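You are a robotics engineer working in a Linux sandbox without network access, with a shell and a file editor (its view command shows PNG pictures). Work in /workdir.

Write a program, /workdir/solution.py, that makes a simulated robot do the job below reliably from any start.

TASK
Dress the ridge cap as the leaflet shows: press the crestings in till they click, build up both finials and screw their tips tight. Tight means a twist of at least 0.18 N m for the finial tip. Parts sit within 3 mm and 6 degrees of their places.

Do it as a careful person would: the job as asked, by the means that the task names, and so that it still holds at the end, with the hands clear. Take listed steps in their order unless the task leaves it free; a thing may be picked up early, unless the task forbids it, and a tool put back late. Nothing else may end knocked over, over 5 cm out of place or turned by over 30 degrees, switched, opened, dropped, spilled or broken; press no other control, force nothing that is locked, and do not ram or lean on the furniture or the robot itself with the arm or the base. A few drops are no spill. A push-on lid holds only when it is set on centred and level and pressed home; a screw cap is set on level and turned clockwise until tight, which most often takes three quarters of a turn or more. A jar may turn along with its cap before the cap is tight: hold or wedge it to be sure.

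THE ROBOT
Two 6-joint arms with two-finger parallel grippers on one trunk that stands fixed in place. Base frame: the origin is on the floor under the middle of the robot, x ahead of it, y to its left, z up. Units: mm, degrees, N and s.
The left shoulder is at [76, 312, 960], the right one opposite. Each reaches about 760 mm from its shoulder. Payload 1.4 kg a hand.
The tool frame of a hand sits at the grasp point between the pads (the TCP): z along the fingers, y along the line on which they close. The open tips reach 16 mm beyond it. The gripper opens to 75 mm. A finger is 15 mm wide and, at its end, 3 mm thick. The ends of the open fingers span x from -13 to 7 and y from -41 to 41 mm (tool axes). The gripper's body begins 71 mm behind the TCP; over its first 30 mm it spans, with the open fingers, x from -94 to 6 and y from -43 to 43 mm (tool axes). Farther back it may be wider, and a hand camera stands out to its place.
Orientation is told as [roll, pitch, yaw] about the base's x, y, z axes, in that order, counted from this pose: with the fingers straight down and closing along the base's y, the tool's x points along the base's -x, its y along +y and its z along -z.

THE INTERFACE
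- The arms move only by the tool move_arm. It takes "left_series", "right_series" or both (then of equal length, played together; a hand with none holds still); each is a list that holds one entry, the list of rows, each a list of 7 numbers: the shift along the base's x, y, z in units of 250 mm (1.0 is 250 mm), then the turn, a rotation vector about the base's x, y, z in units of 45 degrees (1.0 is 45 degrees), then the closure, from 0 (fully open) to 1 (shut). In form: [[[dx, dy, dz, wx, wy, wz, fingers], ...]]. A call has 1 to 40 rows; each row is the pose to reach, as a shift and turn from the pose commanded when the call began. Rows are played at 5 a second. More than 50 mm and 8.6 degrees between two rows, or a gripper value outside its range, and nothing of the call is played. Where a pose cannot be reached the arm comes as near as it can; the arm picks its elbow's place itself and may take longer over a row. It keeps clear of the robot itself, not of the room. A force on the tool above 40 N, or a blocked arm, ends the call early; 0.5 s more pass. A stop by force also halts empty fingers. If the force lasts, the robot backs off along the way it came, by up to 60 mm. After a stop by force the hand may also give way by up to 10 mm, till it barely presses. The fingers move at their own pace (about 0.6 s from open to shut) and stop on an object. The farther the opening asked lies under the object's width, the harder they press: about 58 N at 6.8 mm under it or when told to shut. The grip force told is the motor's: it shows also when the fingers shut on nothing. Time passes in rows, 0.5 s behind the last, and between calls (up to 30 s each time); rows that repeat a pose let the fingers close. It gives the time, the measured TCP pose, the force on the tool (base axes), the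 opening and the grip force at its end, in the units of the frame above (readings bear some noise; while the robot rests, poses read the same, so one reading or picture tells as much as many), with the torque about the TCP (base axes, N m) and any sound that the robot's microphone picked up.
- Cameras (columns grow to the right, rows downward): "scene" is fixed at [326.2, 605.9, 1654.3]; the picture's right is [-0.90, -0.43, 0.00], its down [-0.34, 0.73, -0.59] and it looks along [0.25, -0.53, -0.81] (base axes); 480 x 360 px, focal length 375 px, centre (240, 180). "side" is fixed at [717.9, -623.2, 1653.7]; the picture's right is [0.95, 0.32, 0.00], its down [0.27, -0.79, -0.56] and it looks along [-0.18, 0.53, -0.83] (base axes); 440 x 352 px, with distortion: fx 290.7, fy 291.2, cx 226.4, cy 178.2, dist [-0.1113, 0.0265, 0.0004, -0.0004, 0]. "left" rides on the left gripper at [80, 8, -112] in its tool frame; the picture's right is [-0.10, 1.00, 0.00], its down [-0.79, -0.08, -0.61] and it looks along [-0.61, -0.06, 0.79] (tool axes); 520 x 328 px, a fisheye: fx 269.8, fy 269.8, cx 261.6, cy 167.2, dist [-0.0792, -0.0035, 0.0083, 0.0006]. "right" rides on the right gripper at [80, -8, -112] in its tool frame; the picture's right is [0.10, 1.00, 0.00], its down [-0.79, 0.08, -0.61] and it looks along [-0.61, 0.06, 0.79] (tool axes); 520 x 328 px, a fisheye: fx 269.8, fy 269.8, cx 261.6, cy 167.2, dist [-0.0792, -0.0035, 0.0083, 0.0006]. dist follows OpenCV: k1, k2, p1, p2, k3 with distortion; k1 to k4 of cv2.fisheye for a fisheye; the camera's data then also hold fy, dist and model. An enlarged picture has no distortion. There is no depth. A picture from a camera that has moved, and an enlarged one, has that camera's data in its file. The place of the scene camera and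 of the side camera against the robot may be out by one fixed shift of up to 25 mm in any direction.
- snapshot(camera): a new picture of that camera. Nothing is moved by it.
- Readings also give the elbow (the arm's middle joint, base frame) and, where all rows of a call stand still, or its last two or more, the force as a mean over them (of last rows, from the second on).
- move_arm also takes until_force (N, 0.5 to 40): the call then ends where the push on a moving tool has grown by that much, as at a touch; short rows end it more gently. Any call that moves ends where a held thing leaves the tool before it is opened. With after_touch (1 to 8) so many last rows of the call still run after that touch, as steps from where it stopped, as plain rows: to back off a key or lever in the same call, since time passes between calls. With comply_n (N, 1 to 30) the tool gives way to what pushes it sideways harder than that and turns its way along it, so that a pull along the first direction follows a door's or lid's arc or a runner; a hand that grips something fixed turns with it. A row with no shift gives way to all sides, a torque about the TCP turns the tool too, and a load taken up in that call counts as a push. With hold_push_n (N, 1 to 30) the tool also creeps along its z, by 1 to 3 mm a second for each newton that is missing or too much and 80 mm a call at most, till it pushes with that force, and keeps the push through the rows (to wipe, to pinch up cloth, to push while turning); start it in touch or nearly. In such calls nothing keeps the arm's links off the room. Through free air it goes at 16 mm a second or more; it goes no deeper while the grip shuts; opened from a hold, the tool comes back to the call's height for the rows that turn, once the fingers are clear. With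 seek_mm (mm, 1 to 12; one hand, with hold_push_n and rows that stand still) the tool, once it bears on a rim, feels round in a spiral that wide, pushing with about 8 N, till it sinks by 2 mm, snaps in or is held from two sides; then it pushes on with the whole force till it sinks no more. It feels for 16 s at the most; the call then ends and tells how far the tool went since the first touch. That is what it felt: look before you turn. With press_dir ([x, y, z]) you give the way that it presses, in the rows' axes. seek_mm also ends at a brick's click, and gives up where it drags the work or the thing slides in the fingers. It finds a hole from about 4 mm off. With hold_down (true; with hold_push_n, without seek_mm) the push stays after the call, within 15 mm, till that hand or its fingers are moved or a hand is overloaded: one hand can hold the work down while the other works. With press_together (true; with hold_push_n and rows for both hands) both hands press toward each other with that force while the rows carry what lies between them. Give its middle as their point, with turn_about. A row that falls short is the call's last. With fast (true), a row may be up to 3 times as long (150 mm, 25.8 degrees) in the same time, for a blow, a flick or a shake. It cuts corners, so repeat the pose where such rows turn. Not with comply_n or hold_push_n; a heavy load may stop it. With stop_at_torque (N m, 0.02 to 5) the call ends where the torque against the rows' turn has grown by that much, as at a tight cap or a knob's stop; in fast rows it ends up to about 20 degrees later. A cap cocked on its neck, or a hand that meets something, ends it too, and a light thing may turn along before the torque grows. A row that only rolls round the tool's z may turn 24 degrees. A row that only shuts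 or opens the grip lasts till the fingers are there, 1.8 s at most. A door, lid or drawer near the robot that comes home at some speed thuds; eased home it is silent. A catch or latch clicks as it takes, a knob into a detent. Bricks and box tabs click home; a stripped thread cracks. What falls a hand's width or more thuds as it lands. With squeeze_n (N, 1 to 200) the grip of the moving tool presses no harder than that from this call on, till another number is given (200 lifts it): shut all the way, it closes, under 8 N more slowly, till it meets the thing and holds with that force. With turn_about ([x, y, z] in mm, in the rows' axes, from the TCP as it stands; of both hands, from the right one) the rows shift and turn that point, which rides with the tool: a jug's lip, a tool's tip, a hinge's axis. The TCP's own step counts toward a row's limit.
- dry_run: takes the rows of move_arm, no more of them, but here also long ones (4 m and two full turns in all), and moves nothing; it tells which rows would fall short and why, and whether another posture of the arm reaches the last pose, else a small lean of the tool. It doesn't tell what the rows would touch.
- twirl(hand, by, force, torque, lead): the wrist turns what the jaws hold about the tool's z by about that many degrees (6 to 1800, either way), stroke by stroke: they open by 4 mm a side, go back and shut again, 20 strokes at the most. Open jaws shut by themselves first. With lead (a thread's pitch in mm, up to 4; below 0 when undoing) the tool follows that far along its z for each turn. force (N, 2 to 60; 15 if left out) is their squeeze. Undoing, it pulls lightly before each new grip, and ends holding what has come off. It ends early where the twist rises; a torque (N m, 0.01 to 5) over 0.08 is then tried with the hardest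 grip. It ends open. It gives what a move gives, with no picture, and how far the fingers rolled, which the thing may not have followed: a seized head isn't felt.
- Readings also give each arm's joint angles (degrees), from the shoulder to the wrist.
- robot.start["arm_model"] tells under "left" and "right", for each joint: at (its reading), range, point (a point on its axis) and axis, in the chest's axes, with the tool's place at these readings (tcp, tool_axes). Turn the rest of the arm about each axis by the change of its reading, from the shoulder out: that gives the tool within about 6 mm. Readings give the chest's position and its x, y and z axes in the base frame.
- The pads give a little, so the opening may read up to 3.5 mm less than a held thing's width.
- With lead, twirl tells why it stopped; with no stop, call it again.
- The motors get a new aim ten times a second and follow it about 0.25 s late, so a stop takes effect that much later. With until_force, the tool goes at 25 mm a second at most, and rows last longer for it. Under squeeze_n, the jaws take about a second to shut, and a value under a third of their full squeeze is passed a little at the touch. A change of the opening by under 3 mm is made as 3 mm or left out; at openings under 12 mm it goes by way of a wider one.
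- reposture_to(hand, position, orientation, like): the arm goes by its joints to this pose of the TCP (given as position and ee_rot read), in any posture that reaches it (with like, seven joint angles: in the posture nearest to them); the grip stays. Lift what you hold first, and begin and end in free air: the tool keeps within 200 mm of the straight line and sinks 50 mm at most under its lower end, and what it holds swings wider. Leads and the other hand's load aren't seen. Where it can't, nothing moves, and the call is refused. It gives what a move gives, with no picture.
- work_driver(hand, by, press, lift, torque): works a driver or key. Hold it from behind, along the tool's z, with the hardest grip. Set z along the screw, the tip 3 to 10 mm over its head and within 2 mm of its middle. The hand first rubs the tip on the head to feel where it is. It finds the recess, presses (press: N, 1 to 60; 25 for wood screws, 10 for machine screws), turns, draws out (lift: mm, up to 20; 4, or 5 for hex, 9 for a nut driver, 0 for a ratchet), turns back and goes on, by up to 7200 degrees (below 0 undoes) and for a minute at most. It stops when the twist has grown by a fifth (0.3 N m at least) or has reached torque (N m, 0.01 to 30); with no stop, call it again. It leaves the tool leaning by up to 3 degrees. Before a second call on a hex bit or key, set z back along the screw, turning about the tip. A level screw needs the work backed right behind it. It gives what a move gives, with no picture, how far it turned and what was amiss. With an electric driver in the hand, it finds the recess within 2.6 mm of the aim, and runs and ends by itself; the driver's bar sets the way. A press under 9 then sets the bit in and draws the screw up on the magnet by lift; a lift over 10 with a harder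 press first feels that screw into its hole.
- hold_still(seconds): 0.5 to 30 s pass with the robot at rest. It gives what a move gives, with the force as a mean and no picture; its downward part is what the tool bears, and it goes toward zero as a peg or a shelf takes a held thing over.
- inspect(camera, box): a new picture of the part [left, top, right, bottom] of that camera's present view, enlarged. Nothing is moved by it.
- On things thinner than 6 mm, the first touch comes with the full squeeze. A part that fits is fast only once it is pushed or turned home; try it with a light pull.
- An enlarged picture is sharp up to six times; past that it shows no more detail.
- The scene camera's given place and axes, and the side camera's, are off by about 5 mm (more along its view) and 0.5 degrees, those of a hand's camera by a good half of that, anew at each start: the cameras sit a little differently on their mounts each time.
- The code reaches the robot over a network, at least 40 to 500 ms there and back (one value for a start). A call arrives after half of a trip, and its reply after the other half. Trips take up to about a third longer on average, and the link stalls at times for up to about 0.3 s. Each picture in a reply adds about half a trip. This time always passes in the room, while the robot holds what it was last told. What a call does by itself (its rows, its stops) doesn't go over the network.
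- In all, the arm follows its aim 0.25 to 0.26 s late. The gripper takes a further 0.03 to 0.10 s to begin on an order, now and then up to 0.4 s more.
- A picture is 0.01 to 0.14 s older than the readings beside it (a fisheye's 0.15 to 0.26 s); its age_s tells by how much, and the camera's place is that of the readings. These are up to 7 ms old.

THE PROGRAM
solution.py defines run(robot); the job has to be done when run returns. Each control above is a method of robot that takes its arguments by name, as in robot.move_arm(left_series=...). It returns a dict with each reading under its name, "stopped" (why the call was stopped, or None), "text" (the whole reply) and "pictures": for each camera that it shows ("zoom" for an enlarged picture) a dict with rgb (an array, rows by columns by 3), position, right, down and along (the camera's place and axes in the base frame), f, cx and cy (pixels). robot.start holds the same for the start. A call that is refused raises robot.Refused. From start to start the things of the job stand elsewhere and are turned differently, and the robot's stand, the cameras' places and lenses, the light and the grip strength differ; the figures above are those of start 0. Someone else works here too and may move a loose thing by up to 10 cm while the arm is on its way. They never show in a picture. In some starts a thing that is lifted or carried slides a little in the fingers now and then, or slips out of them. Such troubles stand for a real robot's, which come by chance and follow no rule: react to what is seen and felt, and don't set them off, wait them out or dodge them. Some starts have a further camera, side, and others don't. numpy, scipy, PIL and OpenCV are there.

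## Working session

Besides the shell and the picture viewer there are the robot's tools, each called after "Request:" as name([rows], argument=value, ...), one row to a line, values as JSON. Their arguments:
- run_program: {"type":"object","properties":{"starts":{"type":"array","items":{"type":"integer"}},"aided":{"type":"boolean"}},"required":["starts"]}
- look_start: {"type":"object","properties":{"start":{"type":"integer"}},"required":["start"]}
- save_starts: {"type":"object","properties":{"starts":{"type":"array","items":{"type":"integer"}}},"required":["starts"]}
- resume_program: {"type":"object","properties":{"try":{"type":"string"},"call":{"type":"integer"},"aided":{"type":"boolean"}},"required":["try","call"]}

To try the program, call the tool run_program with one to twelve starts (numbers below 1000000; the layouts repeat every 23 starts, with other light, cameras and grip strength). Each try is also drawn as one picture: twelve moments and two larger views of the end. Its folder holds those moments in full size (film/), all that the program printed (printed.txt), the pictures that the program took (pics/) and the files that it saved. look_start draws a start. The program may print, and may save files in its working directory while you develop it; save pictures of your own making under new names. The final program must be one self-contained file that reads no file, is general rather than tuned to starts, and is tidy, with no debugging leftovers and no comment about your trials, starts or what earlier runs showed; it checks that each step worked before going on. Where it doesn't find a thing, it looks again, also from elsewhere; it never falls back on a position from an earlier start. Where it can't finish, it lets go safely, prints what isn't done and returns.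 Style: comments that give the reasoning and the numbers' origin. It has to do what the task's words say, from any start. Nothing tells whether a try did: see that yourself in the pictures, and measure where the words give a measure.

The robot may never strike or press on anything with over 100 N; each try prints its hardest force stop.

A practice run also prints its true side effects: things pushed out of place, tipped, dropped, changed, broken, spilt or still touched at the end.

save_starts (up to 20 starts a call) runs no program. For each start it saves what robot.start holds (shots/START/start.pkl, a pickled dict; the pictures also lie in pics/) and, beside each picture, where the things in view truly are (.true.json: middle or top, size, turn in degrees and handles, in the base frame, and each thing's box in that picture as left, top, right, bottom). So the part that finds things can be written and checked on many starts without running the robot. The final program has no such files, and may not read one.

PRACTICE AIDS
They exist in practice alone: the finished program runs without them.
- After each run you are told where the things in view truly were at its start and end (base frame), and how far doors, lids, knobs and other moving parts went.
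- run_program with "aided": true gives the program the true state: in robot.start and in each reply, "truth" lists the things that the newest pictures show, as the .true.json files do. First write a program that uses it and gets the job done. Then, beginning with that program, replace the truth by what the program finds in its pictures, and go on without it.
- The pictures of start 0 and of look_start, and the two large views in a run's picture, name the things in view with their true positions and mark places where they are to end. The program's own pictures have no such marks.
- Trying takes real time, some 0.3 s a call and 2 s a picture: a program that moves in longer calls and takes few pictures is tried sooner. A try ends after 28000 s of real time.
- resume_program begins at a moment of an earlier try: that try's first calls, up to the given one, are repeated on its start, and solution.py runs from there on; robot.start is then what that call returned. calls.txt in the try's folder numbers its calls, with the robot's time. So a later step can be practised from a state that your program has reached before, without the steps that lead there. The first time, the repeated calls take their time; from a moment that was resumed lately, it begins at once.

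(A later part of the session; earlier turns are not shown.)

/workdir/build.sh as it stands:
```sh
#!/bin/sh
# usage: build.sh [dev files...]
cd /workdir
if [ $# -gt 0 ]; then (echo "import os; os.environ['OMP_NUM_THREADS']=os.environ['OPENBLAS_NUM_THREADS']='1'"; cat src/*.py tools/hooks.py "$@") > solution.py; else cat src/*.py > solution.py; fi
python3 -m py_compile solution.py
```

```bash
cd /workdir; ./build.sh; cat src/00_head.py src/10_geometry.py src/20_shapes.py src/30_pictures.py
```

```text
"""Dresses the ridge cap as its leaflet shows.

The order is the leaflet's: lilies, clovers and rings into the slots from the middle outward, then
on each rod hood, washer, pedestal, globe, collar and tip.

The motors' readings miss the true hand by more than the slots and bores allow. So the hand cameras
do the measuring: the outlines of the ridge, the parts and the fingers are fitted to the edges in
their pictures, and each fit corrects one joint estimate of the arms' errors and the things' poses.
Every grip, entry and seat is checked by a picture, the fingers' opening, a click or the twist.
"""

from collections import namedtuple
from contextlib import suppress
from itertools import combinations, product, takewhile

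import cv2
import numpy as np
from scipy.spatial import ConvexHull
from scipy.spatial.transform import Rotation

# ---------------------------------------------------------------- geometry

UP = np.array([0.0, 0.0, 1.0])


def unit(v):
    v = np.asarray(v, float)
    return v / (np.linalg.norm(v, axis=-1, keepdims=True) + 1e-12)


def turn(degrees):
    """The rotation matrix of a rotation vector given in degrees."""
    return cv2.Rodrigues(np.radians(np.asarray(degrees, float)))[0]


def turn_of(R):
    """The rotation vector, in degrees, of a rotation matrix."""
    return Rotation.from_matrix(R[:3, :3]).as_rotvec(degrees=True)


def pose(place=(0, 0, 0), R=np.eye(3)):
    T = np.eye(4)
    T[:3, :3], T[:3, 3] = R, place
    return T


def inverse(T):
    return pose(-T[:3, :3].T @ T[:3, 3], T[:3, :3].T)


def apply(T, points):
    return np.asarray(points, float) @ T[:3, :3].T + T[:3, 3]


def standing(x, y, z, yaw=0.0):
    return pose((x, y, z), turn((0, 0, yaw)))


def raised(T, height):
    return pose((0, 0, height)) @ T


def nudge(six):
    """A small motion (three shifts in mm, three turns in degrees) as a pose."""
    return pose(six[:3], turn(six[3:]))


def twist_rates(T):
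    """Turns a small motion of the frame T into one about the origin, in the outer axes."""
    R = T[:3, :3]
    return np.block([[R, np.radians(np.cross(T[:3, 3], R.T)).T], [np.zeros((3, 3)), R]])


def between(A, B, share):
    """The pose that lies that share of the straight way from A to B."""
    return pose(A[:3, 3] + share * (B[:3, 3] - A[:3, 3]),
                turn(share * turn_of(B @ inverse(A))) @ A[:3, :3])


def wrap(angle, period=360.0):
    return (angle + period / 2) % period - period / 2


def heading(v):
    return np.degrees(np.arctan2(v[1], v[0]))


def angle_between(a, b):
    return np.degrees(np.arccos(np.clip(unit(a) @ unit(b), -1, 1)))


def upright(T):
    """A part's pose without the slight tilt that is only noise. More means that it is propped up."""
    return standing(*T[:3, 3], heading(T[:3, 0])) if angle_between(T[:3, 2], UP) < 3 else T


def hand_axes(lean, bearing):
    """Tool axes with the fingers leaning out from straight down toward a bearing."""
    return turn((0, 0, bearing)) @ turn((0, -lean, 0)) @ np.diag([-1.0, 1.0, -1.0])


# A piece is a closed mesh: (corners, triangles).

def loft(rings):
    """Joins rings of equally many corners, counter-clockwise and from the bottom up."""
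    rings = np.array(rings, float)
    m, n = rings.shape[:2]
    this = np.arange(m * n).reshape(m, n)
    next_ = np.roll(this, -1, 1)
    triangles = [np.stack([this[:-1], next_[:-1], next_[1:]], -1).reshape(-1, 3),
                 np.stack([this[:-1], next_[1:], this[1:]], -1).reshape(-1, 3),
                 np.c_[np.full(n, m * n), next_[0], this[0]],
                 np.c_[np.full(n, m * n + 1), this[-1], next_[-1]]]
    corners = np.vstack([rings.reshape(-1, 3), rings[0].mean(0), rings[-1].mean(0)])
    return corners, np.vstack(triangles)


def lathe(profile, sides=32):
    """A turned piece from its (radius, height) profile."""
    a = np.arange(sides) * 2 * np.pi / sides
    return loft([np.c_[r * np.cos(a), r * np.sin(a), np.full(sides, z)] for r, z in profile])


def plate(outline, thickness):
    """A flat piece in the x-z plane from its counter-clockwise outline."""
    return loft([[(x, y, z) for x, z in outline] for y in (thickness / 2, -thickness / 2)])


def block(*levels):
    """A piece from rectangles (x from, x to, y from, y to, z), from the bottom up."""
    return loft([[(x0, y0, z), (x1, y0, z), (x1, y1, z), (x0, y1, z)]
                 for x0, x1, y0, y1, z in levels])


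def band(left, right, thickness):
    """A flat strip in the x-z plane between its left and its right border."""
    half = thickness / 2
    return loft([[(a, -half, b), (c, -half, d), (c, half, d), (a, half, b)]
                 for (a, b), (c, d) in zip(left, right)])


def hoop(x, z, inner, outer, thickness, sides=24):
    """A flat ring in the x-z plane."""
    half = thickness / 2
    corners, triangles = lathe([(inner, -half), (outer, -half), (outer, half), (inner, half),
                                (inner, -half)], sides)
    corners = corners[:4 * sides]
    return (np.c_[corners[:, 0] + x, -corners[:, 2], corners[:, 1] + z],
            triangles[:-2 * sides] % (4 * sides))


def moved(piece, T):
    return apply(T, piece[0]), piece[1]


class Shape:
    """Pieces joined into one mesh that knows its edges.

    tone, for all pieces or for each, is 1 for one that is mostly brighter than what lies behind
    it, -1 for a dark one and 0 for a grey one.
    """

    def __init__(self, pieces, tone=1):
        first = np.cumsum([0] + [len(corners) for corners, _ in pieces])
        self.corners = np.vstack([corners for corners, _ in pieces])
        self.triangles = np.vstack([tri + k for (_, tri), k in zip(pieces, first)])
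        t = self.corners[self.triangles]
        self.normals = unit(np.cross(t[:, 1] - t[:, 0], t[:, 2] - t[:, 0]))
        sides = np.stack([self.triangles, np.roll(self.triangles, -1, 1)], -1).reshape(-1, 2)
        sides = np.sort(sides, 1)
        order = np.lexsort(sides.T)
        self.edges = sides[order[::2]]
        self.faces_at = (order // 3).reshape(-1, 2)
        self.tone = np.repeat(np.broadcast_to(tone, len(pieces)), np.diff(first))[self.edges[:, 0]]
        # Flatter folds than this give no step in the shading that could be measured.
        self.creased = self.normals[self.faces_at].prod(1).sum(1) < np.cos(np.radians(28))
        self.middle = (self.corners.min(0) + self.corners.max(0)) / 2
        self.radius = np.linalg.norm(self.corners - self.middle, axis=1).max()

    def cloud(self, spacing=4.0):
        """Points all over the surface, about that far apart."""
        points = []
        for a, b, c in self.corners[self.triangles]:
            n = 1 + int(max(np.linalg.norm([a - b, b - c, c - a], axis=1)) / spacing)
            i, j = np.tril_indices(n + 1)
            points.append(a + np.outer(i, b - a) / n + np.outer(j, c - b) / n)
        points = np.vstack(points)
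        return points[np.unique(points // spacing, axis=0, return_index=True)[1]]

    def facing(self, T):
        """Which triangles face a camera in whose frame the shape stands at T."""
        to_eye = inverse(T)[:3, 3] - self.corners[self.triangles[:, 0]]
        return (to_eye * self.normals).sum(1) > 0

# ---------------------------------------------------------------- the kit and the hand
# Lengths in mm, measured from enlarged pictures. A part's origin is the middle of the face that
# it stands on.

TABLE = 740.0        # only a first guess: each arm's height over the table is measured
RACK_TOP = 20.0      # heights over the table ...
RIDGE_TOP = 49.3
PLATE_TOP = 7.0      # ... of the plate that carries the rods
ROD_TOP = 177.6
ROD_X = 177.8        # along the ridge from its middle
SLOT_PITCH = 50.0
THREAD = 7.0         # how far over its seat a tip rests on the end of its rod
PITCH = 1.25         # of that thread
TENON = 14.0         # how far a cresting reaches below its foot

HEIGHT = dict(hood=54, washer=8, pedestal=36, globe=44, collar=12, tip=79, lily=80, clover=62,
              ring=43)
CRESTINGS = ("lily", "clover", "ring")                                 # from the middle outward
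FINIAL = ("hood", "washer", "pedestal", "globe", "collar", "tip")      # from the bottom up
# Degrees from upright at which a tall part lies when it has fallen over: on its foot's rim and its top.
LYING = dict(pedestal=111, tip=98.6, lily=93, clover=94, ring=94)
# Degrees from which it drops onto its foot; its centre of mass is over the rim at 63 and at 31.
STEADY = dict(pedestal=55, tip=25)


def on_work_area(points, margin=0):
    """Whether points lie over the part of the mat that the arms can reach."""
    return (np.abs(points[..., :2] - (675, 0)) < np.array([275, 680]) - margin).all(-1)


def bored(profile, mouth=7.1):
    """A turned part with the countersunk mouth of its bore on top."""
    top = profile[-1][1]
    return lathe(profile + [(mouth, top), (4.5, top - mouth + 4.4), (4.5, top - mouth + 2)])


def hood_pieces():
    """Half a cone with a straight flat end; +x points to the round side."""
    def level(r, z):
        round_side = [(r * np.cos(a), r * np.sin(a), z) for a in np.radians(np.linspace(-90, 90, 17))]
        return round_side + [(-25.1, r, z), (-25.1, -r, z)]
    return [loft([level(54.9, 0), level(54.9, 5.4), level(15.6, 40.7)]),
            bored([(16.8, 39.7), (16.8, 54)], 4.8)]


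def cresting_pieces(kind):
    def mirrored(half):
        return plate(half + [(-x, z) for x, z in half[::-1]], 5.7)
    pieces = [block((-24, 24, -7, 7, 0), (-24, 24, -7, 7, 6.5))]
    if kind == "ring":
        return pieces + [hoop(0, 24.2, 11.5, 18.5, 5.0)]
    pieces += [mirrored([(12, 6), (4.7, 14.2)]), mirrored([(4.7, 13), (4.7, 30)])]
    if kind == "clover":
        return pieces + [hoop(x, z, 4.9, 11, 5.7) for x, z in ((12, 33.2), (-12, 33.2), (0, 51.2))]
    curl = band([(3.5, 33), (9.5, 46.3), (15.5, 49), (21.5, 46), (23.3, 39.2), (20.8, 33.5)],
                [(8, 33), (12.7, 41.5), (15.2, 43), (16.7, 42.5), (17.8, 38.7), (16.3, 35)], 5.0)
    return pieces + [block((-11, 11, -3.7, 3.7, 27.4), (-11, 11, -3.7, 3.7, 32.8)),
                     mirrored([(3.1, 32.3), (9.1, 44.6), (10.9, 54.9), (8.9, 65.8), (3.1, 80)]),
                     curl, moved(curl, standing(0, 0, 0, 180))]


def ridge_pieces():
    """The ridge cap along x, with its base plate, its two rods and the mouths of its slots."""
    half_round = [(178 + 53.8 * np.cos(a), 53.8 * np.sin(a))
                  for a in np.radians(np.linspace(-90, 90, 17))]
    base = half_round + [(-x, -y) for x, y in half_round]
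    pieces = [loft([[(x, y, z) for x, y in base] for z in (0, PLATE_TOP)]),
              block(*[(-151.8, 151.8, -w, w, z) for w, z in ((55.1, 7), (55.1, 13.6), (17.9, RIDGE_TOP))])]
    rod = lathe([(3.7, 6), (3.7, 166.7), (3.3, 166.9), (3.3, 174.3), (1.9, ROD_TOP)], 16)
    pieces += [moved(rod, standing(x, 0, 0)) for x in (-ROD_X, ROD_X)]
    for x in (np.arange(6) - 2.5) * SLOT_PITCH:
        pieces.append(block(*[(x - 15.3, x + 15.3, -4.3, 4.3, RIDGE_TOP + z) for z in (-1, 0.01)]))
    return pieces


PIECES = {kind: cresting_pieces(kind) for kind in CRESTINGS}
PIECES.update(
    hood=hood_pieces(),
    washer=[bored([(16.2, 0), (17.1, 0.9), (17.1, 7.1), (16.2, 8)])],
    pedestal=[bored([(24.1, 0), (24.1, 9), (15.8, 15), (12.1, 19.1), (10.5, 29.1), (13.2, 31.8), (13.7, 36)])],
    globe=[bored([(24.1 * np.cos(a), 22 + 24.1 * np.sin(a))
                  for a in np.linspace(-1, 1, 15) * np.arcsin(22 / 24.1)])],
    collar=[bored([(14.2, 0), (17.1, 2.6), (17.1, 8.7), (14.2, 12)])],
    tip=[lathe([(14.1, 0), (14.1, 14.9), (8.6, 19.9), (11.9, 30.4), (3.6, 70.2), (4.7, 73.2), (4.7, 76.9),
                (3.4, 79)])])
SHAPES = {kind: Shape(pieces, tone=-1 if kind == "washer" else 1) for kind, pieces in PIECES.items()}
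SHAPES["ridge"] = Shape(ridge_pieces(), tone=[0, 1, 0, 0] + 6 * [-1])
# The four bars on the table between which the ridge lies.
CLEATS = Shape([moved(block(*[(-length, length, near, near + 15, z) for z in (0, top)]), standing(0, 0, 0, yaw))
                for length, near, top, first in ((90, 55.6, 12, 0), (35, 232.5, 7, 90))
                for yaw in (first, first + 180)])

# Out of its slot a cresting also shows its tenon, and the fingers' shade can make any part look dark.
TENON_PIECE = block((-12.5, 12.5, -2.5, 2.5, -TENON), (-15, 15, -3.9, 3.9, -10), (-15, 15, -3.9, 3.9, 1))
LIFTED = {kind: Shape(pieces + [TENON_PIECE] * (kind in CRESTINGS), tone=0) for kind, pieces in PIECES.items()}

# A finger's cross-sections in the tool's frame, from its root to its end:
# z, x of the upper and the lower edge, y of the pad, y of the back at the lower and the upper edge.
FINGER = np.array([(-66, -84.0, 5.2, 2.7, 28.6, 16), (-47, -50.5, 6.8, 2.2, 22.1, 11),
                   (-28, -39.1, 6.9, 1.2, 14.0, 7), (-12, -29.1, 6.6, 0.9, 7.6, 5),
                   (1, -17.4, 6.4, 0.1, 5.4, 3.5), (8, -11.2, 6.6, 0.1, 4.1, 3),
                   (15.5, -4.5, 6.3, 0.1, 2.9, 2)])


def finger_shape(side, margin=0.0):
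    rings = np.array([[(upper - margin, pad - margin, z), (lower + margin, pad - margin, z),
                       (lower + margin, back + margin, z), (upper - margin, thin + margin, z)]
                      for z, upper, lower, pad, back, thin in FINGER])
    rings[-1, :, 2] += margin
    return Shape([loft(rings if side > 0 else rings[:, ::-1] * (1, -1, 1))], tone=-1)


PAD = np.array([1.0, 0.0, 9.0])      # the middle of the fingertips' pads, in the tool's frame
FINGERS = {side: finger_shape(side) for side in (1, -1)}
# As screens the fingers are taken a little larger, so that their edges aren't taken for a part's.
FINGER_SCREENS = {side: finger_shape(side, 0.8) for side in (1, -1)}
PALM = Shape([block((-94, 8, -62, 62, -101), (-94, 8, -62, 62, -62))])

# ---------------------------------------------------------------- pictures

class View:
    """One picture with its lens, and the edges in it."""

    def __init__(self, picture):
        self.rgb = picture["rgb"]
        self.size = np.array(self.rgb.shape[1::-1])
        U, _, V = np.linalg.svd(np.column_stack([picture[k] for k in ("right", "down", "along")]))
        self.told_pose = pose(picture["position"], U @ V)
        self.focal = np.array([picture["f"], picture.get("fy", picture["f"])])
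        self.centre = np.array([picture["cx"], picture["cy"]]) - 0.5
        self.fisheye = None
        if picture.get("model") == "fisheye":
            self.fisheye = np.r_[picture["dist"][::-1], 1.0]
        # The root evens out the contrast of edges in light and in shade.
        self.image = cv2.GaussianBlur(np.sqrt(self.rgb.astype(np.float32) * 255), (0, 0), 0.8)
        self._edge_maps = {}

    def pixels(self, points):
        """Where points of the camera's frame show in the picture."""
        across, depth = points[..., :2], points[..., 2:]
        if self.fisheye is None:
            return across / np.maximum(depth, 1e-3) * self.focal + self.centre
        r = np.linalg.norm(across, axis=-1, keepdims=True) + 1e-9
        angle = np.arctan2(r, depth)
        bent = angle * np.polyval(self.fisheye, np.minimum(angle, 1.4) ** 2)
        return across * bent / r * self.focal + self.centre

    def rays(self, pixels):
        """The directions, in the camera's frame, in which pixels of the fisheye look."""
        m = (np.asarray(pixels, float) - self.centre) / self.focal
        angle = bent = np.linalg.norm(m, axis=-1, keepdims=True)
        for _ in range(8):
            angle = bent / np.polyval(self.fisheye, np.minimum(angle, 1.4) ** 2)
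        return np.concatenate([unit(m) * np.sin(angle), np.cos(angle)], -1)

    def shows(self, points, margin=3):
        at = self.pixels(points)
        # The fisheye's picture turns black some 60 degrees off its axis.
        return ((at > margin) & (at < self.size - 1 - margin)).all(-1) & (unit(points)[..., 2] > 0.5)

    def edge_offsets(self, at, normals, sign, reach):
        """How far along its normal each point has its likeliest edge, and that edge's strength.

        sign is 1 where the picture should get darker along the normal, -1 brighter, 0 either.
        """
        steps = np.arange(-reach - 2, reach + 2.1)
        along = normals[:, ::-1] * (-1, 1)
        profile = 0
        for aside in (-2, 0, 2):
            P = ((at + aside * along)[:, None] + steps[:, None] * normals[:, None]).astype(np.float32)
            profile += cv2.remap(self.image, P[..., 0], P[..., 1], cv2.INTER_LINEAR,
                                 borderMode=cv2.BORDER_REPLICATE) / 3
        slope = (profile[:, 2:] - profile[:, :-2]) / 2
        strength = np.sqrt((slope ** 2).mean(2))
        before, here, after = strength[:, :-2], strength[:, 1:-1], strength[:, 2:]
        steps = steps[2:-2]
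        peak = np.where((here >= before) & (here > after), here, 0)
        merit = peak / (peak + 2.5) * np.exp(-0.5 * (steps / (0.7 * reach)) ** 2)
        merit *= np.where(slope[:, 1:-1, 2] * sign[:, None] > 0, 0.5, 1)
        best = np.arange(len(at)), merit.argmax(1)
        curve = np.minimum(before[best] - 2 * here[best] + after[best], -1e-6)
        offset = steps[best[1]] + np.clip(0.5 * (before[best] - after[best]) / curve, -0.5, 0.5)
        return offset, peak[best]

    def edge_maps(self, shrink):
        """How much of an edge there is near each pixel of the picture shrunk by that factor.

        Maps 0 to 15 are for the ways in which it may get brighter, 16 to 23 for edges of either
        sign. The mean over all ways is taken off, so that clutter earns nothing.
        """
        if shrink not in self._edge_maps:
            small = cv2.resize(self.image, None, fx=1 / shrink, fy=1 / shrink,
                               interpolation=cv2.INTER_AREA).min(2)
            gx, gy = cv2.Sobel(small, cv2.CV_32F, 1, 0) / 8, cv2.Sobel(small, cv2.CV_32F, 0, 1) / 8
            size = np.hypot(gx, gy) + 1e-3
            maps = []
            for a in np.arange(16, dtype=np.float32) * np.float32(np.pi / 8):
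                m = size / (size + 4) * np.maximum((gx * np.cos(a) + gy * np.sin(a)) / size, 0) ** 6
                maps.append(cv2.GaussianBlur(cv2.dilate(m, np.ones((3, 3))), (0, 0), 1))
            maps = np.array(maps)
            opposite = np.roll(maps, 8, 0)
            maps = np.concatenate([np.maximum(maps, 0.5 * opposite),
                                   0.7 * np.maximum(maps, opposite)[:8]]) - maps.mean(0)
            maps[:, [0, -1]] = maps[:, :, [0, -1]] = 0
            self._edge_maps[shrink] = maps
        return self._edge_maps[shrink]


def hidden(points, solids):
    """Which points of the camera's frame lie behind any of the solids (shape, pose)."""
    result = np.zeros(len(points), bool)
    distance = np.linalg.norm(points, axis=1)
    rays = points / distance[:, None]
    for shape, T in solids:
        middle = apply(T, shape.middle)
        near = np.nonzero(~result & (np.linalg.norm(np.cross(rays, middle), axis=1) < shape.radius))[0]
        if len(near):
            t = apply(T, shape.corners)[shape.triangles[shape.facing(T)]]
            walls = np.cross(t, np.roll(t, -1, 1))
            a, b, c = (rays[near] @ walls[:, k].T for k in range(3))
            i, j = np.nonzero((a <= 0) & (b <= 0) & (c <= 0))
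            depth = (walls[j, 0] * t[j, 2]).sum(1) / (a[i, j] + b[i, j] + c[i, j] - 1e-12)
            result[near[i[(depth > 0) & (depth < distance[near[i]] - 0.6)]]] = True
    return result


Contour = namedtuple("Contour", "own points at normals rim sign")


def contour(view, shape, T, others=(), most=300):
    """Points on the outline and the creases of a shape, as far as the view should show them.

    They come in the shape's own frame, in the camera's and in pixels, with outward normals.
    """
    front = shape.facing(T)[shape.faces_at]
    rim = front[:, 0] != front[:, 1]
    edges = np.nonzero(rim | (shape.creased & front[:, 0]))[0]
    A, B = (apply(T, shape.corners[shape.edges[edges, k]]) for k in (0, 1))
    length = np.linalg.norm(unit(A) - unit(B), axis=1) * view.focal[0]
    ends = np.cumsum(length)
    stations = np.arange(2, ends[-1], 4.0)
    i = np.searchsorted(ends, stations)
    points = B[i] + (A - B)[i] * ((ends[i] - stations) / length[i])[:, None]
    keep = np.nonzero(view.shows(points))[0]
    keep = keep[::1 + len(keep) // (2 * most)]
    keep = keep[~hidden(points[keep], [*others, (shape, T)])]
    i, points = i[keep], points[keep]
    at = view.pixels(points)
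    normals = unit(view.pixels(points + 0.01 * unit(B - A)[i]) - at)[:, ::-1] * (1, -1)
    outward = shape.normals[shape.faces_at[edges[i]]].sum(1) @ T[:3, :3].T
    flip = (normals * (view.pixels(points + 0.01 * outward) - at)).sum(1) < 0
    normals[flip] *= -1
    return Contour(apply(inverse(T), points), points, at, normals, rim[edges[i]],
                   (rim * shape.tone)[edges[i]])
```

```bash
cd /workdir; cat src/40_belief.py src/50_arm.py
```

```text
# ---------------------------------------------------------------- what is believed

class Belief:
    """One Gaussian over all that is known only roughly: the arms' errors and the things' poses.

    Every picture ties the arm that took it to the things in it, so each sharpens the other.
    """

    def __init__(self):
        self.mean, self.cov = np.zeros(0), np.zeros((0, 0))

    def add(self, sigma, mean=0.0):
        slot = np.arange(len(sigma)) + len(self.mean)
        self.mean, self.cov = np.pad(self.mean, (0, len(slot))), np.pad(self.cov, (0, len(slot)))
        self.reset(slot, sigma, mean)
        return slot

    def reset(self, slot, sigma, mean=0.0):
        self.mean[slot] = mean
        self.cov[slot], self.cov[:, slot] = 0, 0
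        self.loosen(slot, sigma)

    def loosen(self, slot, sigma):
        self.cov[slot, slot] += np.square(sigma)

    def fade(self, slot, sigma, kept):
        """Lets errors that wander within sigma keep only that share of their value."""
        self.mean[slot] *= kept
        self.cov[slot] *= np.reshape(kept, (-1, 1))
        self.cov[:, slot] *= kept
        self.loosen(slot, sigma * np.sqrt(1 - np.square(kept)))


class Thing:
    """A part or the ridge. Its pose is kept in the room's frame, or in that of the hand that holds
    it, or in that of the ridge once it is fitted to it."""

    def __init__(self, belief):
        self.belief, self.slot = belief, belief.add(np.ones(6))
        self.kind, self.guess, self.holder, self.fitted_to = None, np.eye(4), None, None
        self.credit = 0.0        # the share of its outline that was last proved; 1 once it is fitted
        self.stands = False      # whether it is known to stand upright

    @property
    def shape(self):
        return (LIFTED if self.holder or self.flat else SHAPES)[self.kind]

    @property
    def flat(self):
        """Whether it is a cresting that lies on its face."""
        return self.kind in CRESTINGS and self.loose and self.guess[2, 2] < 0.7

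    @property
    def loose(self):
        return not self.holder and not self.fitted_to and self.kind != "ridge"

    def put(self, T, shift, rise, tilt, yaw, holder=None, fitted_to=None):
        """Starts afresh from that pose, with these doubts (mm and degrees)."""
        self.guess, self.holder, self.fitted_to = T, holder, fitted_to
        self.belief.reset(self.slot, 0.01)
        self.doubt(shift, rise, tilt, yaw)

    def doubt(self, shift, rise, tilt, yaw):
        """Adds doubts, by the room's axes unless it is held. A round part's spin never shows."""
        R = np.eye(3) if self.holder else self.guess[:3, :3]
        rates = np.kron(np.eye(2), R.T) * (shift, shift, rise, tilt, tilt, yaw)
        rates[5] *= self.kind not in FINIAL[1:]
        self.belief.cov[np.ix_(self.slot, self.slot)] += rates @ rates.T

    def may_slide(self, shift, swing):
        """Allows for a slide between the pads and a swing about them; the jaws prevent the rest."""
        rates = twist_rates(inverse(self.guess) @ pose(PAD))
        rates *= (shift, 0.1 * shift, shift, 0.3 * swing, swing, 0.3 * swing)
        self.belief.cov[np.ix_(self.slot, self.slot)] += rates @ rates.T

    def at(self, mean=None):
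        """The pose in the room or, while it is held, in the hand."""
        T = self.guess @ nudge((self.belief.mean if mean is None else mean)[self.slot])
        return self.fitted_to.at(mean) @ T if self.fitted_to else T

    def in_room(self):
        return self.holder.tool() @ self.at() if self.holder else self.at()

    def spot(self, margin=12):
        """Its middle in the room, and how far round that a picture of it should reach."""
        return apply(self.in_room(), self.shape.middle), self.shape.radius + margin

# ---------------------------------------------------------------- an arm

JOINTS = [0, 1, 3, 4, 5, 6]      # the third of the seven readings belongs to no joint
OPEN = 75.0

# Measured on the arms: how many degrees the aim must lead a joint before friction lets it move,
# and how many N m each further degree puts on it.
FRICTION_LEAD = np.array([0.42, 1.6, 0.95, 1.1, 0.8, 0.8])
STIFFNESS = np.array([1.35, 1.35, 1.35, 0.18, 0.18, 0.18])
# How far a joint's reading may be off, in degrees: the hand is said to lie 2 to 6 degrees off.
OFFSET = np.array([1, 1, 1, 2.5, 2.5, 2.5])
# What is left of a joint's error, in degrees, once its offset, sag and play are accounted for.
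WANDER = np.array([0.12, 0.12, 0.15, 0.2, 0.2, 0.2])
# How far a joint may come to rest off its goal, and how far it turns to take up its play.
JITTER = np.array([0.1, 0.25, 0.3, 0.35, 0.16, 0.14])
BACKLASH = 0.3
SWAY = np.full(3, 0.5)           # the same for the trunk, in mm


class Arm:
    """Moves one arm by its joints, against their friction, and knows where the hand truly is.

    Joint angles are always those that the motors read. Poses are true ones in the room.
    """

    def __init__(self, robot, name, belief):
        self.robot, self.name, self.belief = robot, name, belief
        self.side = 1 if name == "left" else -1
        start = robot.start
        model = start["arm_model"][name]
        chest = pose(start["chest position"], np.transpose(start["chest axes"]))
        self.zero = np.array(model["at"])[JOINTS]
        self.limits = np.array(model["range"])[JOINTS].T
        self.points = apply(chest, model["point"])[JOINTS]
        self.axes = unit(np.array(model["axis"])[JOINTS] @ chest[:3, :3].T)
        tool_axes = Rotation.from_matrix(np.transpose(model["tool_axes"])).as_matrix()
        self.zero_pose = chest @ pose(model["tcp"], tool_axes)

        self.offset = belief.add(OFFSET)
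        # Degrees per N m of weight, and degrees by which a link trails its motor.
        self.sag = belief.add([0.01, 0.1, 0.1, 0.3, 0.3, 0.01], [0, 0, 0, 0.4, 0.3, 0])
        self.play = belief.add([0.04, 0.03, 0.03, 0.06, 0.08, 0.08], [-0.1, 0, 0, -0.08, -0.15, -0.13])
        self.wander = belief.add(WANDER)
        self.base = belief.add([2, 2, 6])                               # mm
        self.sway = belief.add(SWAY)
        self.mount = belief.add([3, 3, 3, 0.3, 0.3, 0.3])               # the camera on the hand

        self.q, self.way, self.sounds = self.zero, np.zeros(6), ""
        self.note(start)
        self.told_mount = inverse(self.told_pose(start)) @ View(start["pictures"][name]).told_pose
        self.aim, self.aim_known, self.other = self.q, False, None
        self.lead, self.droop = FRICTION_LEAD, np.zeros(6)
        self.closure, self.unseen = 0.0, np.zeros(6)
        self.held, self.gripped, self.taken_at = None, OPEN, None

    # ------------------------------------------------------------ kinematics

    def chain(self, q):
        """The tool's pose, and each joint's point and axis, of a faultless arm."""
        R, t = np.eye(3), np.zeros(3)
        points, axes = np.empty((6, 3)), np.empty((6, 3))
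        for j in range(6):
            points[j], axes[j] = R @ self.points[j] + t, R @ self.axes[j]
            R = R @ turn(self.axes[j] * (q[j] - self.zero[j]))
            t = points[j] - R @ self.points[j]
        return pose(t, R) @ self.zero_pose, points, axes

    def rates(self, q):
        """The tool's pose, and its shift (mm) and turn (degrees) per degree of each joint."""
        T, points, axes = self.chain(q)
        return T, np.vstack([np.radians(np.cross(axes, T[:3, 3] - points)).T, axes.T])

    def solve(self, goal, q):
        """The faultless arm's angles for a pose, from q on, and by how many mm they miss it."""
        weight = np.array([1, 1, 1, 3, 3, 3])      # a degree counts as 3 mm
        for _ in range(40):
            T, J = self.rates(q)
            miss = weight * np.r_[goal[:3, 3] - T[:3, 3], turn_of(goal @ inverse(T))]
            if np.linalg.norm(miss) < 0.02:
                break
            J = J * weight[:, None]
            step = np.linalg.solve(J.T @ J + 0.003 * np.eye(6), J.T @ miss)
            q, before = np.clip(q + step * min(1, 20 / np.abs(step).max()), *self.limits), q
            if np.abs(q - before).max() < 0.001:
                break
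        return q, np.linalg.norm(miss)

    def weight_torques(self, q):
        """Roughly what the arm's own weight puts on each joint, in N m."""
        T, points, axes = self.chain(q)
        places, newtons = np.vstack([points[2:], apply(T, (-40, 0, -90))]), [12, 9, 4, 4, 7]
        return np.array([sum(w * np.cross(p - points[j], -UP) @ axes[j] for w, p in
                             list(zip(newtons, places))[max(j - 1, 0):]) for j in range(6)]) / 1000

    def errors(self, torques, mean):
        return (mean[self.offset] + mean[self.sag] * torques + mean[self.play] * self.way
                + mean[self.wander])

    def true_chain(self, q, mean, torques=None):
        torques = self.weight_torques(q) if torques is None else torques
        T, points, axes = self.chain(q + self.errors(torques, mean))
        shift = mean[self.base] + mean[self.sway]
        return pose(shift) @ T, points + shift, axes

    def tool(self, q=None):
        """Where the hand truly is, or would be at these readings."""
        return self.true_chain(self.q if q is None else q, self.belief.mean)[0]

    def joints_for(self, goal, near=None):
        """The readings at which the hand truly has that pose, and how far they miss it."""
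        mean = self.belief.mean
        true, miss = self.solve(pose(-mean[self.base] - mean[self.sway]) @ goal,
                                self.q if near is None else near)
        return true - self.errors(self.weight_torques(true - mean[self.offset]), mean), miss

    def beyond_reach(self, T):
        """A quick test that spares solving for most of the poses that are too far away."""
        wrist = self.points[5] + self.axes[5] * (self.axes[5] @ (self.points[4] - self.points[5]))
        links = np.linalg.norm(np.diff([*self.points[1:4], wrist], axis=0), axis=1).sum()
        return np.linalg.norm(apply(T @ inverse(self.zero_pose), wrist) - self.points[1]) > links + 20

    def room_in_joints(self, q):
        """Degrees to the nearest joint limit."""
        return min((q - self.limits[0]).min(), (self.limits[1] - q).min())

    # ------------------------------------------------------------ readings

    def told_pose(self, reply):
        R = Rotation.from_euler("xyz", reply[self.name + "_ee_rot"], degrees=True).as_matrix()
        return pose(reply[self.name + "_position"], R @ hand_axes(0, 0))

    def note(self, reply):
        self.reply = reply
        self.width = reply[self.name + "_grip_width"]
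        self.twist = reply[self.name + "_ft_torque"][2]
        self.sounds += reply.get("heard", "")
        self.note_pose(self.told_pose(reply), np.array(reply[self.name + "_joint angles"])[JOINTS])

    def holding(self):
        """Whether the shut fingers still have their part between them, and not just its rod."""
        return self.width > self.gripped / 3

    def note_pose(self, told, near):
        # The pose is told in finer steps than the angles are, so they are taken from it.
        self.q = self.solve(told, near)[0]

    # ------------------------------------------------------------ moving

    def send(self, aims, closures, **options):
        """Plays joint aims, with rows put in where a step is longer than a row may be."""
        if not self.aim_known:
            self.sync()
        aims = np.clip(aims, self.limits[0] + 0.5, self.limits[1] - 0.5)
        poses, grips = [self.chain(self.aim)[0]], [self.closure]
        stride = 3 if options.get("fast") else 1
        for aim, closure in zip(aims, closures):
            A, B = poses[-1], self.chain(aim)[0]
            n = 1 + int(max(np.linalg.norm(B[:3, 3] - A[:3, 3]) / 48,
                            np.linalg.norm(turn_of(B @ inverse(A))) / 8.3) / stride)
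            poses += [between(A, B, k / n) for k in range(1, n + 1)]
            grips += [closure] * n
        before = self.q
        for first in range(0, len(poses) - 1, 40):
            A = poses[first]
            rows = [[*(B[:3, 3] - A[:3, 3]) / 250, *turn_of(B @ inverse(A)) / 45, grip]
                    for B, grip in list(zip(poses, grips))[first + 1:first + 41]]
            reply = self.robot.move_arm(**{self.name + "_series": [np.array(rows).tolist()]}, **options)
            self.note(reply)
            done = not reply["stopped"] and not any("out of reach" in key for key in reply)
            if not done:
                break
        self.aim, self.closure = aims[-1], closures[-1]
        self.unseen += np.abs(self.q - before)
        if not done:
            # The robot then aims both arms at poses that it measured at some untold moment.
            self.aim, self.aim_known, self.other.aim_known = self.q, False, False
        return done

    def sync(self):
        """Makes the robot's aim known: rows only ever tell it how to change."""
        self.aim = self.q
        try:
            self.note(self.robot.reposture_to(
                hand=self.name, position=list(self.reply[self.name + "_position"]),
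                orientation=list(self.reply[self.name + "_ee_rot"]),
                like=list(self.reply[self.name + "_joint angles"])))
            self.aim_known = True
        except self.robot.Refused:
            pass      # as at the very edge of its reach; the next move tries again

    def follow(self, path, width=None, free=True, push=None, **options):
        """Takes the joints through a list of angles, each aim led on by what friction holds back.

        A joint that is to stand still gets no lead, so its friction holds it. With push the aims
        are set off by what the joints need to put that force on the tool. In free air the leads
        are learnt from where the joints come to rest.
        """
        before = at = self.q
        aims, way = [], np.zeros(6)
        for q in path:
            moves = np.abs(q - at) > 0.04
            way, at = np.where(moves, np.sign(q - at), way), np.where(moves, q, at)
            aims.append(q + self.droop + way * self.lead)
            if push is not None:
                aims[-1] = aims[-1] + self.yield_under(push, q)
        closure = self.closure if width is None else 1 - np.clip(width / OPEN, 0, 1)
        done = self.send(aims + aims[-1:], [closure] * (len(aims) + 1), **options)
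        for step in np.diff([before, *(path if len(path) > 1 else [self.q])], axis=0):
            self.way = np.clip(self.way + 2 * step / BACKLASH, -1, 1)
        if done and free:
            short = np.clip(way * (path[-1] - self.q), -1, 1)
            # A joint that didn't move at all may need much more than it fell short by.
            short += 0.2 * FRICTION_LEAD * (way != 0) * (np.abs(self.q - before) < 0.06)
            self.droop = np.clip(self.droop + 0.2 * way * short, -FRICTION_LEAD, FRICTION_LEAD)
            self.lead = np.clip(self.lead + 0.3 * short, 0.6 * FRICTION_LEAD, 1.6 * FRICTION_LEAD)
        return done

    def rest(self):
        """Takes the lead off the aims, so that the joints stop creeping, and waits a little:
        a picture shows the room as it was a quarter of a second before."""
        if not self.aim_known or np.abs(self.aim - self.q - self.droop).max() > 0.3:
            self.send([self.q + self.droop] * 2, [self.closure] * 2)

    def off_by(self, goal, point, tolerance):
        """How a point of the hand misses its place at the goal, in shares of the tolerances
        (three shifts, three turns), and how each joint changes that."""
        T = self.tool()
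        J = self.rates(self.q)[1]
        J[:3] += np.radians(np.cross(J[3:].T, T[:3, :3] @ point)).T
        miss = np.r_[apply(goal, point) - apply(T, point), turn_of(goal @ inverse(T))]
        return miss / tolerance, J / np.reshape(tolerance, (6, 1))

    def settle(self, goal, point, tolerance, tries=10):
        """Nudges the joints till the readings put a point of the hand at its place.

        Every joint that is moved comes to rest a little off, so only those are moved that gain
        more than that. Returns the largest miss, as a share of its tolerance.
        """
        least = np.inf
        for _ in range(tries):
            miss, J = self.off_by(goal, point, tolerance)
            # A miss that grows that much means that the hand bears on something.
            if not 1 < np.abs(miss).max() < least + 8:
                break
            least = min(least, np.abs(miss).max())
            choices = []
            for joints in (list(c) for n in range(1, 7) for c in combinations(range(6), n)):
                step, A = np.zeros(6), J[:, joints]
                step[joints] = np.linalg.solve(A.T @ A + 0.05 * np.eye(len(joints)), A.T @ miss)
                risk = 0.2 * np.square(A * JITTER[joints]).sum() + 0.05 * step @ step
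                choices.append((np.square(miss - J @ step).sum() + risk, step))
            self.follow([self.q + min(choices, key=lambda choice: choice[0])[1]])
        return np.abs(self.off_by(goal, point, tolerance)[0]).max()

    def yield_under(self, force, q):
        """By how many degrees the joints' aims must lie ahead for the tool to put out that force."""
        return np.degrees(self.rates(q)[1][:3].T @ force) / 1000 / STIFFNESS

    def line(self, goals, step=25.0):
        """Joint angles along straight lines through the poses, at about step mm a row."""
        path, A = [self.q], self.tool()
        for B in goals:
            length = max(np.linalg.norm(B[:3, 3] - A[:3, 3]), 5 * np.linalg.norm(turn_of(B @ inverse(A))))
            n = 1 + int(length / step)
            for k in range(1, n + 1):
                path.append(self.joints_for(between(A, B, k / n), path[-1])[0])
            A = B
        return path[1:]

    def go(self, *goals, step=25.0, **options):
        return self.follow(self.line(goals, step), **options)

    def grip(self, width, **options):
        """Sets the fingers and waits for them, with the arm's aim as it is."""
        self.send([self.aim] * 2, [1 - np.clip(width / OPEN, 0, 1)] * 2, **options)
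```

```bash
cd /workdir; cat src/60_eyes.py src/65_room.py
```

```text
# ---------------------------------------------------------------- seeing

def pixel_rates(view, outline):
    """How the outline's pixels move with a small motion in the camera's frame: points x 2 x 6."""
    shifts = np.stack([view.pixels(outline.points + 0.01 * e) - outline.at for e in np.eye(3)], -1) / 0.01
    return np.concatenate([shifts, np.radians(np.cross(outline.points[:, None], shifts))], -1)


class Look:
    """The pictures that one hand takes from one pose, and what follows from them."""

    def __init__(self, arm, things):
        self.arm, self.belief, self.things = arm, arm.belief, things
        arm.rest()
        self.wide = View(arm.robot.snapshot(camera=arm.name)["pictures"][arm.name])
        self.views = [self.wide]
        arm.note_pose(self.wide.told_pose @ inverse(arm.told_mount), arm.q)
        self.torques = arm.weight_torques(arm.q)
        # Any move takes up the joints' play anew, and a long one changes all of their wander.
        kept = np.exp(-0.15 * (arm.unseen > 0.05) - arm.unseen.max() / 25)
        self.belief.fade(arm.wander, WANDER, kept)
        self.belief.fade(arm.sway, SWAY, np.full(3, kept.min()))
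        arm.unseen = np.zeros(6)
        self.quality, self.seen, self.proof = {}, {}, {}

    def camera(self, mean=None):
        mean = self.belief.mean if mean is None else mean
        tool = self.arm.true_chain(self.arm.q, mean, self.torques)[0]
        return tool @ self.arm.told_mount @ nudge(mean[self.arm.mount])

    def layout(self, mean):
        """For each thing and finger: its shape, its pose in the camera's frame, and how that
        pose moves with the belief. Also the solids of the hand that screen them."""
        arm = self.arm
        tool, points, axes = arm.true_chain(arm.q, mean, self.torques)
        hand = inverse(arm.told_mount @ nudge(mean[arm.mount]))
        room = hand @ inverse(tool)
        on_hand = np.zeros((6, len(mean)))
        on_hand[:, arm.mount] = -np.eye(6)
        axes = axes @ room[:3, :3].T
        joints = -np.vstack([np.radians(np.cross(apply(room, points), axes)).T, axes.T])
        in_room = on_hand.copy()
        for slot, factor in ((arm.offset, 1), (arm.wander, 1), (arm.sag, self.torques), (arm.play, arm.way)):
            in_room[:, slot] = joints * factor
        in_room[:3, arm.base] = in_room[:3, arm.sway] = -room[:3, :3]

        items = {}
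        for thing in self.things:
            if thing.holder in (None, arm):
                frame, rates = (hand, on_hand.copy()) if thing.holder else (room, in_room.copy())
                T = frame @ thing.at(mean)
                for mover in filter(None, (thing, thing.fitted_to)):
                    M = frame @ mover.at(mean)
                    rates[:, mover.slot] = twist_rates(M @ pose(R=turn(-mean[mover.slot[3:]])))
                items[thing] = thing.shape, T, rates
        screens = {"palm": (PALM, hand)}
        for side in (1, -1):
            T = hand @ pose((0, side * arm.width / 2, 0))
            items[side], screens[side] = (FINGERS[side], T, on_hand), (FINGER_SCREENS[side], T)
        screens.update({key: item[:2] for key, item in items.items() if key not in screens})
        screens.update({"cleats": (CLEATS, items[thing][1]) for thing in self.things if thing.kind == "ridge"})
        return items, screens

    def outlines(self, views, targets, mean, most=300):
        items, screens = self.layout(mean)
        for view in views:
            for target in targets:
                shape, T, rates = items[target]
                if view.shows(apply(T, shape.corners), -60).any():
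                    others = [solid for key, solid in screens.items() if key != target]
                    outline = contour(view, shape, T, others, most)
                    if len(outline.at) >= 8:
                        yield view, target, outline, rates

    def enlarge(self, point, half):
        """Takes an enlarged picture of what lies within half mm of a point of the room."""
        point = apply(inverse(self.camera()), point)
        size = self.wide.size
        reach = np.clip(half * self.wide.focal[0] / np.linalg.norm(point), 44, size[1] / 2 - 1)
        middle = np.clip(self.wide.pixels(point), reach, size - reach)
        box = np.r_[middle - reach, middle + reach].astype(int).tolist()
        self.views.append(View(self.arm.robot.inspect(camera=self.arm.name, box=box)["pictures"]["zoom"]))
        return self.views[-1]

    def search(self, view, targets, draws=3000, finest=1, boldness=1.0):
        """Searches all that the belief allows for the best match of the outlines with the edges.

        It breeds from the best of many random draws, on ever finer edge maps. Returns the belief's
        mean for the best match, and its score.
        """
        mean = self.belief.mean
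        found = list(self.outlines([view], targets, mean, 100))
        if not found:
            return mean, 0.0
        thin = slice(None, None, 1 + sum(len(outline.at) for _, _, outline, _ in found) // 250)
        at, normals, sign = (np.concatenate([getattr(outline, field) for _, _, outline, _ in found])[thin]
                             for field in ("at", "normals", "sign"))
        root = np.linalg.cholesky(self.belief.cov) * boldness
        moves = np.concatenate([pixel_rates(view, outline) @ (rates @ root)
                                for _, _, outline, rates in found])[thin]
        # Only the few mixes of unknowns that move the outlines most are searched.
        U, spread, mixes = np.linalg.svd(moves.reshape(2 * len(at), -1), full_matrices=False)
        moves, mixes = (U[:, :7] * spread[:7]).T.astype(np.float32), mixes[:7]
        spread = spread[:7] / np.sqrt(len(at))
        way = np.round(np.arctan2(normals[:, 1], normals[:, 0]) / (np.pi / 8)).astype(int)
        layer = np.where(sign == 0, 16 + way % 8, (way + 8 * (sign > 0)) % 16)

        random = np.random.default_rng(0)
        crowd = random.normal(size=(draws, len(spread)))
        shrink = max(finest, 2 ** int(np.log2(max(np.linalg.norm(spread) / 6, 1))))
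        while shrink >= finest:
            maps = view.edge_maps(shrink)
            for _ in range(4):
                P = ((crowd.astype(np.float32) @ moves).reshape(len(crowd), -1, 2) + at + 0.5) / shrink
                P = np.clip(P.astype(np.int32), 0, np.array(maps.shape[:0:-1]) - 1)
                score = maps[layer, P[..., 1], P[..., 0]].mean(1) - 0.004 * (crowd ** 2).sum(1)
                best = crowd[np.argsort(-score)[:max(draws // 100, 15)]]
                scatter = 0.5 / np.hypot(spread / (1.5 * shrink), 2)
                young = np.repeat(best, 12, 0)
                crowd = np.vstack([best, young + random.normal(size=young.shape) * scatter])
            shrink //= 2
        return mean + root @ (best[0] @ mixes), score.max()

    def refine(self, views, targets, mean, reaches=(6, 4, 3, 2)):
        """Draws the outlines onto the nearest edges, sought within ever fewer pixels.

        Returns the new mean and covariance. self.quality then tells for each target which share
        of its outline lies on an edge, and self.seen how many points that was judged by.
        """
        prior = np.linalg.inv(self.belief.cov)
        for reach in reaches:
            H, pull = prior.copy(), prior @ (self.belief.mean - mean)
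            hits = dict.fromkeys(targets, 0.0)
            self.seen.update(hits)
            for view, target, outline, rates in self.outlines(views, targets, mean):
                # The shapes are right to about 0.15 mm and the edges to about half a pixel.
                grain = max(0.55, 0.15 * view.focal[0] / np.linalg.norm(outline.points, axis=1).mean())
                offset, strength = view.edge_offsets(outline.at, outline.normals, outline.sign,
                                                     round(reach * grain / 0.55))
                sigma = grain * max(1, reach / 2)
                weight = np.clip((strength - 0.5) / 3, 0, 1) / (1 + (offset / sigma) ** 2) ** 2
                # Neighbouring points share their errors, so a long outline counts for few of them.
                weight *= min(0.5, 30 / len(offset)) / sigma ** 2
                J = (pixel_rates(view, outline) * outline.normals[..., None]).sum(1)
                H += rates.T @ (J.T * weight @ J) @ rates
                pull += rates.T @ (J.T @ (weight * offset))
                worth = np.where(outline.rim, 1, 0.4)
                hits[target] += worth @ ((np.abs(offset) < 2 * grain) & (strength > 1))
                self.seen[target] += worth.sum()
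            cov = np.linalg.inv(H)
            mean = mean + cov @ pull
        self.quality.update({target: hits[target] / max(self.seen[target], 1) for target in targets})
        return mean, (cov + cov.T) / 2

    def shake(self, views, ridge, rounds=90):
        """Refines from many starts round the best fit so far, and returns the best one.

        Edges that run side by side can hold a single fit some degrees off, above all in the roll
        about the ridge's length. So every other start differs by just such a roll.
        """
        random = np.random.default_rng(0)
        best, start = -1, self.belief.mean
        for k in range(rounds):
            result = self.refine(views, [ridge], start, (8, 6, 4, 3, 2))
            if self.quality[ridge] > best:
                best, (mean, cov) = self.quality[ridge], result
            _, T, rates = self.layout(mean)[0][ridge]
            if k % 2:
                roll = T[:3, 0] @ rates[3:]
                start = mean + cov @ roll / (roll @ cov @ roll) * random.uniform(-7, 7)
            else:
                jolt = np.linalg.solve(np.linalg.cholesky(rates @ cov @ rates.T).T, random.normal(size=6))
                start = mean + cov @ rates.T @ jolt * 4 * 10 ** random.uniform()
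        return mean

    def accept(self, views, targets, mean, reaches=(6, 4, 3, 2)):
        """Refines and believes. self.proof keeps each target's best quality in any picture."""
        self.belief.mean, self.belief.cov = self.refine(views, targets, mean, reaches)
        for target in targets:
            self.proof[target] = max(self.proof.get(target, 0), self.quality[target])

    def mouth_scores(self, globe, bores):
        """How well the last enlarged picture agrees with a globe's bore running in each direction.

        A mouth is a spot 9 mm wide and 20 mm from the middle, less than half as bright as what is
        round it. Where it would be seen edge on, the picture tells nothing and the score is 0.
        """
        view, room = self.views[-1], inverse(self.camera())
        middle, bores = apply(room, globe.spot()[0]), bores @ room[:3, :3].T
        facing = -bores @ unit(middle)
        mm = view.focal[0] / np.linalg.norm(middle)
        grey = cv2.GaussianBlur(view.rgb.mean(2).astype(np.float32), (0, 0), 2 * mm)
        darkness = 1 - grey / (cv2.morphologyEx(grey, cv2.MORPH_CLOSE, np.ones((int(14 * mm),) * 2)) + 1)
        at = view.pixels(middle + 20 * bores * np.sign(facing)[:, None])
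        columns, rows = np.clip(at, 0, view.size - 1).astype(int).T
        return np.minimum(np.abs(facing) / 0.7, 1) ** 4 * (darkness[rows, columns] - 0.18)

    def on_level(self, pixels, height):
        """The points at that height over the table which pixels of the wide picture show."""
        camera = self.camera()
        rays = self.wide.rays(pixels) @ camera[:3, :3].T
        return camera[:3, 3] + rays * (TABLE + height - camera[2, 3]) / np.minimum(rays[..., 2:], -0.05)

    def masks(self):
        """Which pixels of the wide picture are white, which dark, and which show the work area
        with nothing known in front of it."""
        pixels = np.stack(np.meshgrid(*[np.arange(n) for n in self.wide.size]), -1)
        points = self.on_level(pixels, 0)
        free = on_work_area(points)
        points = apply(inverse(self.camera()), points)
        free &= self.wide.shows(points)
        screened = hidden(points[::2, ::2].reshape(-1, 3), self.layout(self.belief.mean)[1].values())
        screened = screened.reshape(free[::2, ::2].shape).astype(np.uint8)
        free &= cv2.resize(cv2.dilate(screened, np.ones((5, 5))), self.wide.size) == 0
        rgb = cv2.GaussianBlur(self.wide.rgb, (0, 0), 0.7).astype(float)
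        # Most of the work area is bare mat. The parts are about twice or half as bright.
        mat = np.median(rgb[free], 0) if free.any() else np.full(3, 128)
        white = rgb.min(2) > 1.42 * mat.min()
        return white, rgb.max(2) < 0.62 * mat.max(), free

# ---------------------------------------------------------------- room to move

def planes_around(points):
    return np.unique(ConvexHull(points).equations.round(4), axis=0)


def gap_to(planes, points):
    """How near the points come to a convex solid; below zero they reach into it."""
    return (points @ planes[:, :3].T + planes[:, 3]).max(1).min(initial=1000)


CLOUDS = {kind: shape.cloud() for kind, shape in SHAPES.items()}
CLOUDS["cleats"] = CLEATS.cloud(6)
# A cresting's share of its rack.
CLOUDS["rack"] = Shape([block((-40, 40, -18, 18, -RACK_TOP), (-40, 40, -18, 18, -1))]).cloud()

# The gripper's body as the robot's description gives it, the wider part behind it, and the stalk
# of the camera. The camera itself is taken for a ball; on the table it stops 16 to 19 mm up.
BODY = [np.array(list(product(*spans))) for spans in (
    ((-94, 6), (-43, 43), (-101, -71)), ((-94, 6), (-62, 62), (-240, -101)), ((0, 70), (-16, 16), (-122, -102)))]
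BODY_PLANES = [planes_around(corners) for corners in BODY]
CAMERA_RADIUS = 19.0
LEEWAY = 28.0        # mm under a carried part: on a long move with a load the hand sags by up to 18
FINGER_PLANES = [planes_around(FINGERS[1].corners[4 * a:4 * b]) for a, b in ((0, 3), (2, 4), (3, 7))]


def bounds_of(shape):
    """The planes of an upright twelve-sided prism round a shape."""
    normals = np.array([turn((0, 0, a))[0] for a in range(0, 360, 30)] + [UP, -UP])
    return np.c_[normals, -(shape.corners @ normals.T).max(0)]


BOUNDS = {kind: bounds_of(shape) for kind, shape in SHAPES.items()}


def gaps(arm, T, width, cloud):
    """How near the fingers, and the rest of the hand, come to a cloud of points.

    The table counts for the rest of the hand only, since the fingertips are set to it on purpose.
    """
    camera = arm.told_mount[:3, 3]
    points = apply(inverse(T), cloud[np.square(cloud - T[:3, 3]).sum(1) < 260 ** 2])
    folded = points[np.square(points).sum(1) < 130 ** 2]
    folded[:, 1] = np.abs(folded[:, 1]) - width / 2
    to_camera = min(np.linalg.norm(points - camera, axis=1).min(initial=1000), apply(T, camera)[2] - TABLE)
    return (min(gap_to(planes, folded) for planes in FINGER_PLANES),
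            min(to_camera - CAMERA_RADIUS, *(gap_to(planes, points) for planes in BODY_PLANES)))


def drawn_in(arm, T):
    """The pose, moved toward the shoulder as far as it takes to keep the elbow bent."""
    inward = unit((arm.points[0] - T[:3, 3]) * (1, 1, 0))
    for shift in range(0, 200, 10):
        q, miss = arm.joints_for(pose(shift * inward) @ T)
        if miss < 1 and q[2] > 35:
            return pose(shift * inward) @ T
    return T


def route(arm, goal, cloud):
    """Poses to the goal: up, across at the least height that is clear, and down."""
    start, margin = arm.tool(), LEEWAY - 3 if arm.held else 18
    for height in np.arange(min(start[2, 3], goal[2, 3]), 1080, 15):
        A, B = (T if T[2, 3] >= height else drawn_in(arm, raised(T, height - T[2, 3])) for T in (start, goal))
        n = 2 + int(max(np.linalg.norm(B[:3, 3] - A[:3, 3]), 3 * np.linalg.norm(turn_of(B @ inverse(A)))) / 15)
        if all(clear_by(arm, between(A, B, share), cloud) > margin for share in np.linspace(0, 1, n)[1:-1]):
            break
    return [A, B, goal]


def clear_by(arm, T, cloud):
    """The least gap round the hand and what it holds."""
    lowest = apply(T, FINGERS[1].corners)[:, 2].min()
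    least = min(gaps(arm, T, arm.width if arm.held else OPEN, cloud))
    if arm.held:
        load = T @ arm.held.at()
        lowest = min(lowest, apply(load, arm.held.shape.corners)[:, 2].min())
        least = min(least, gap_to(BOUNDS[arm.held.kind], apply(inverse(load), cloud)))
    return min(least, lowest - TABLE)
```

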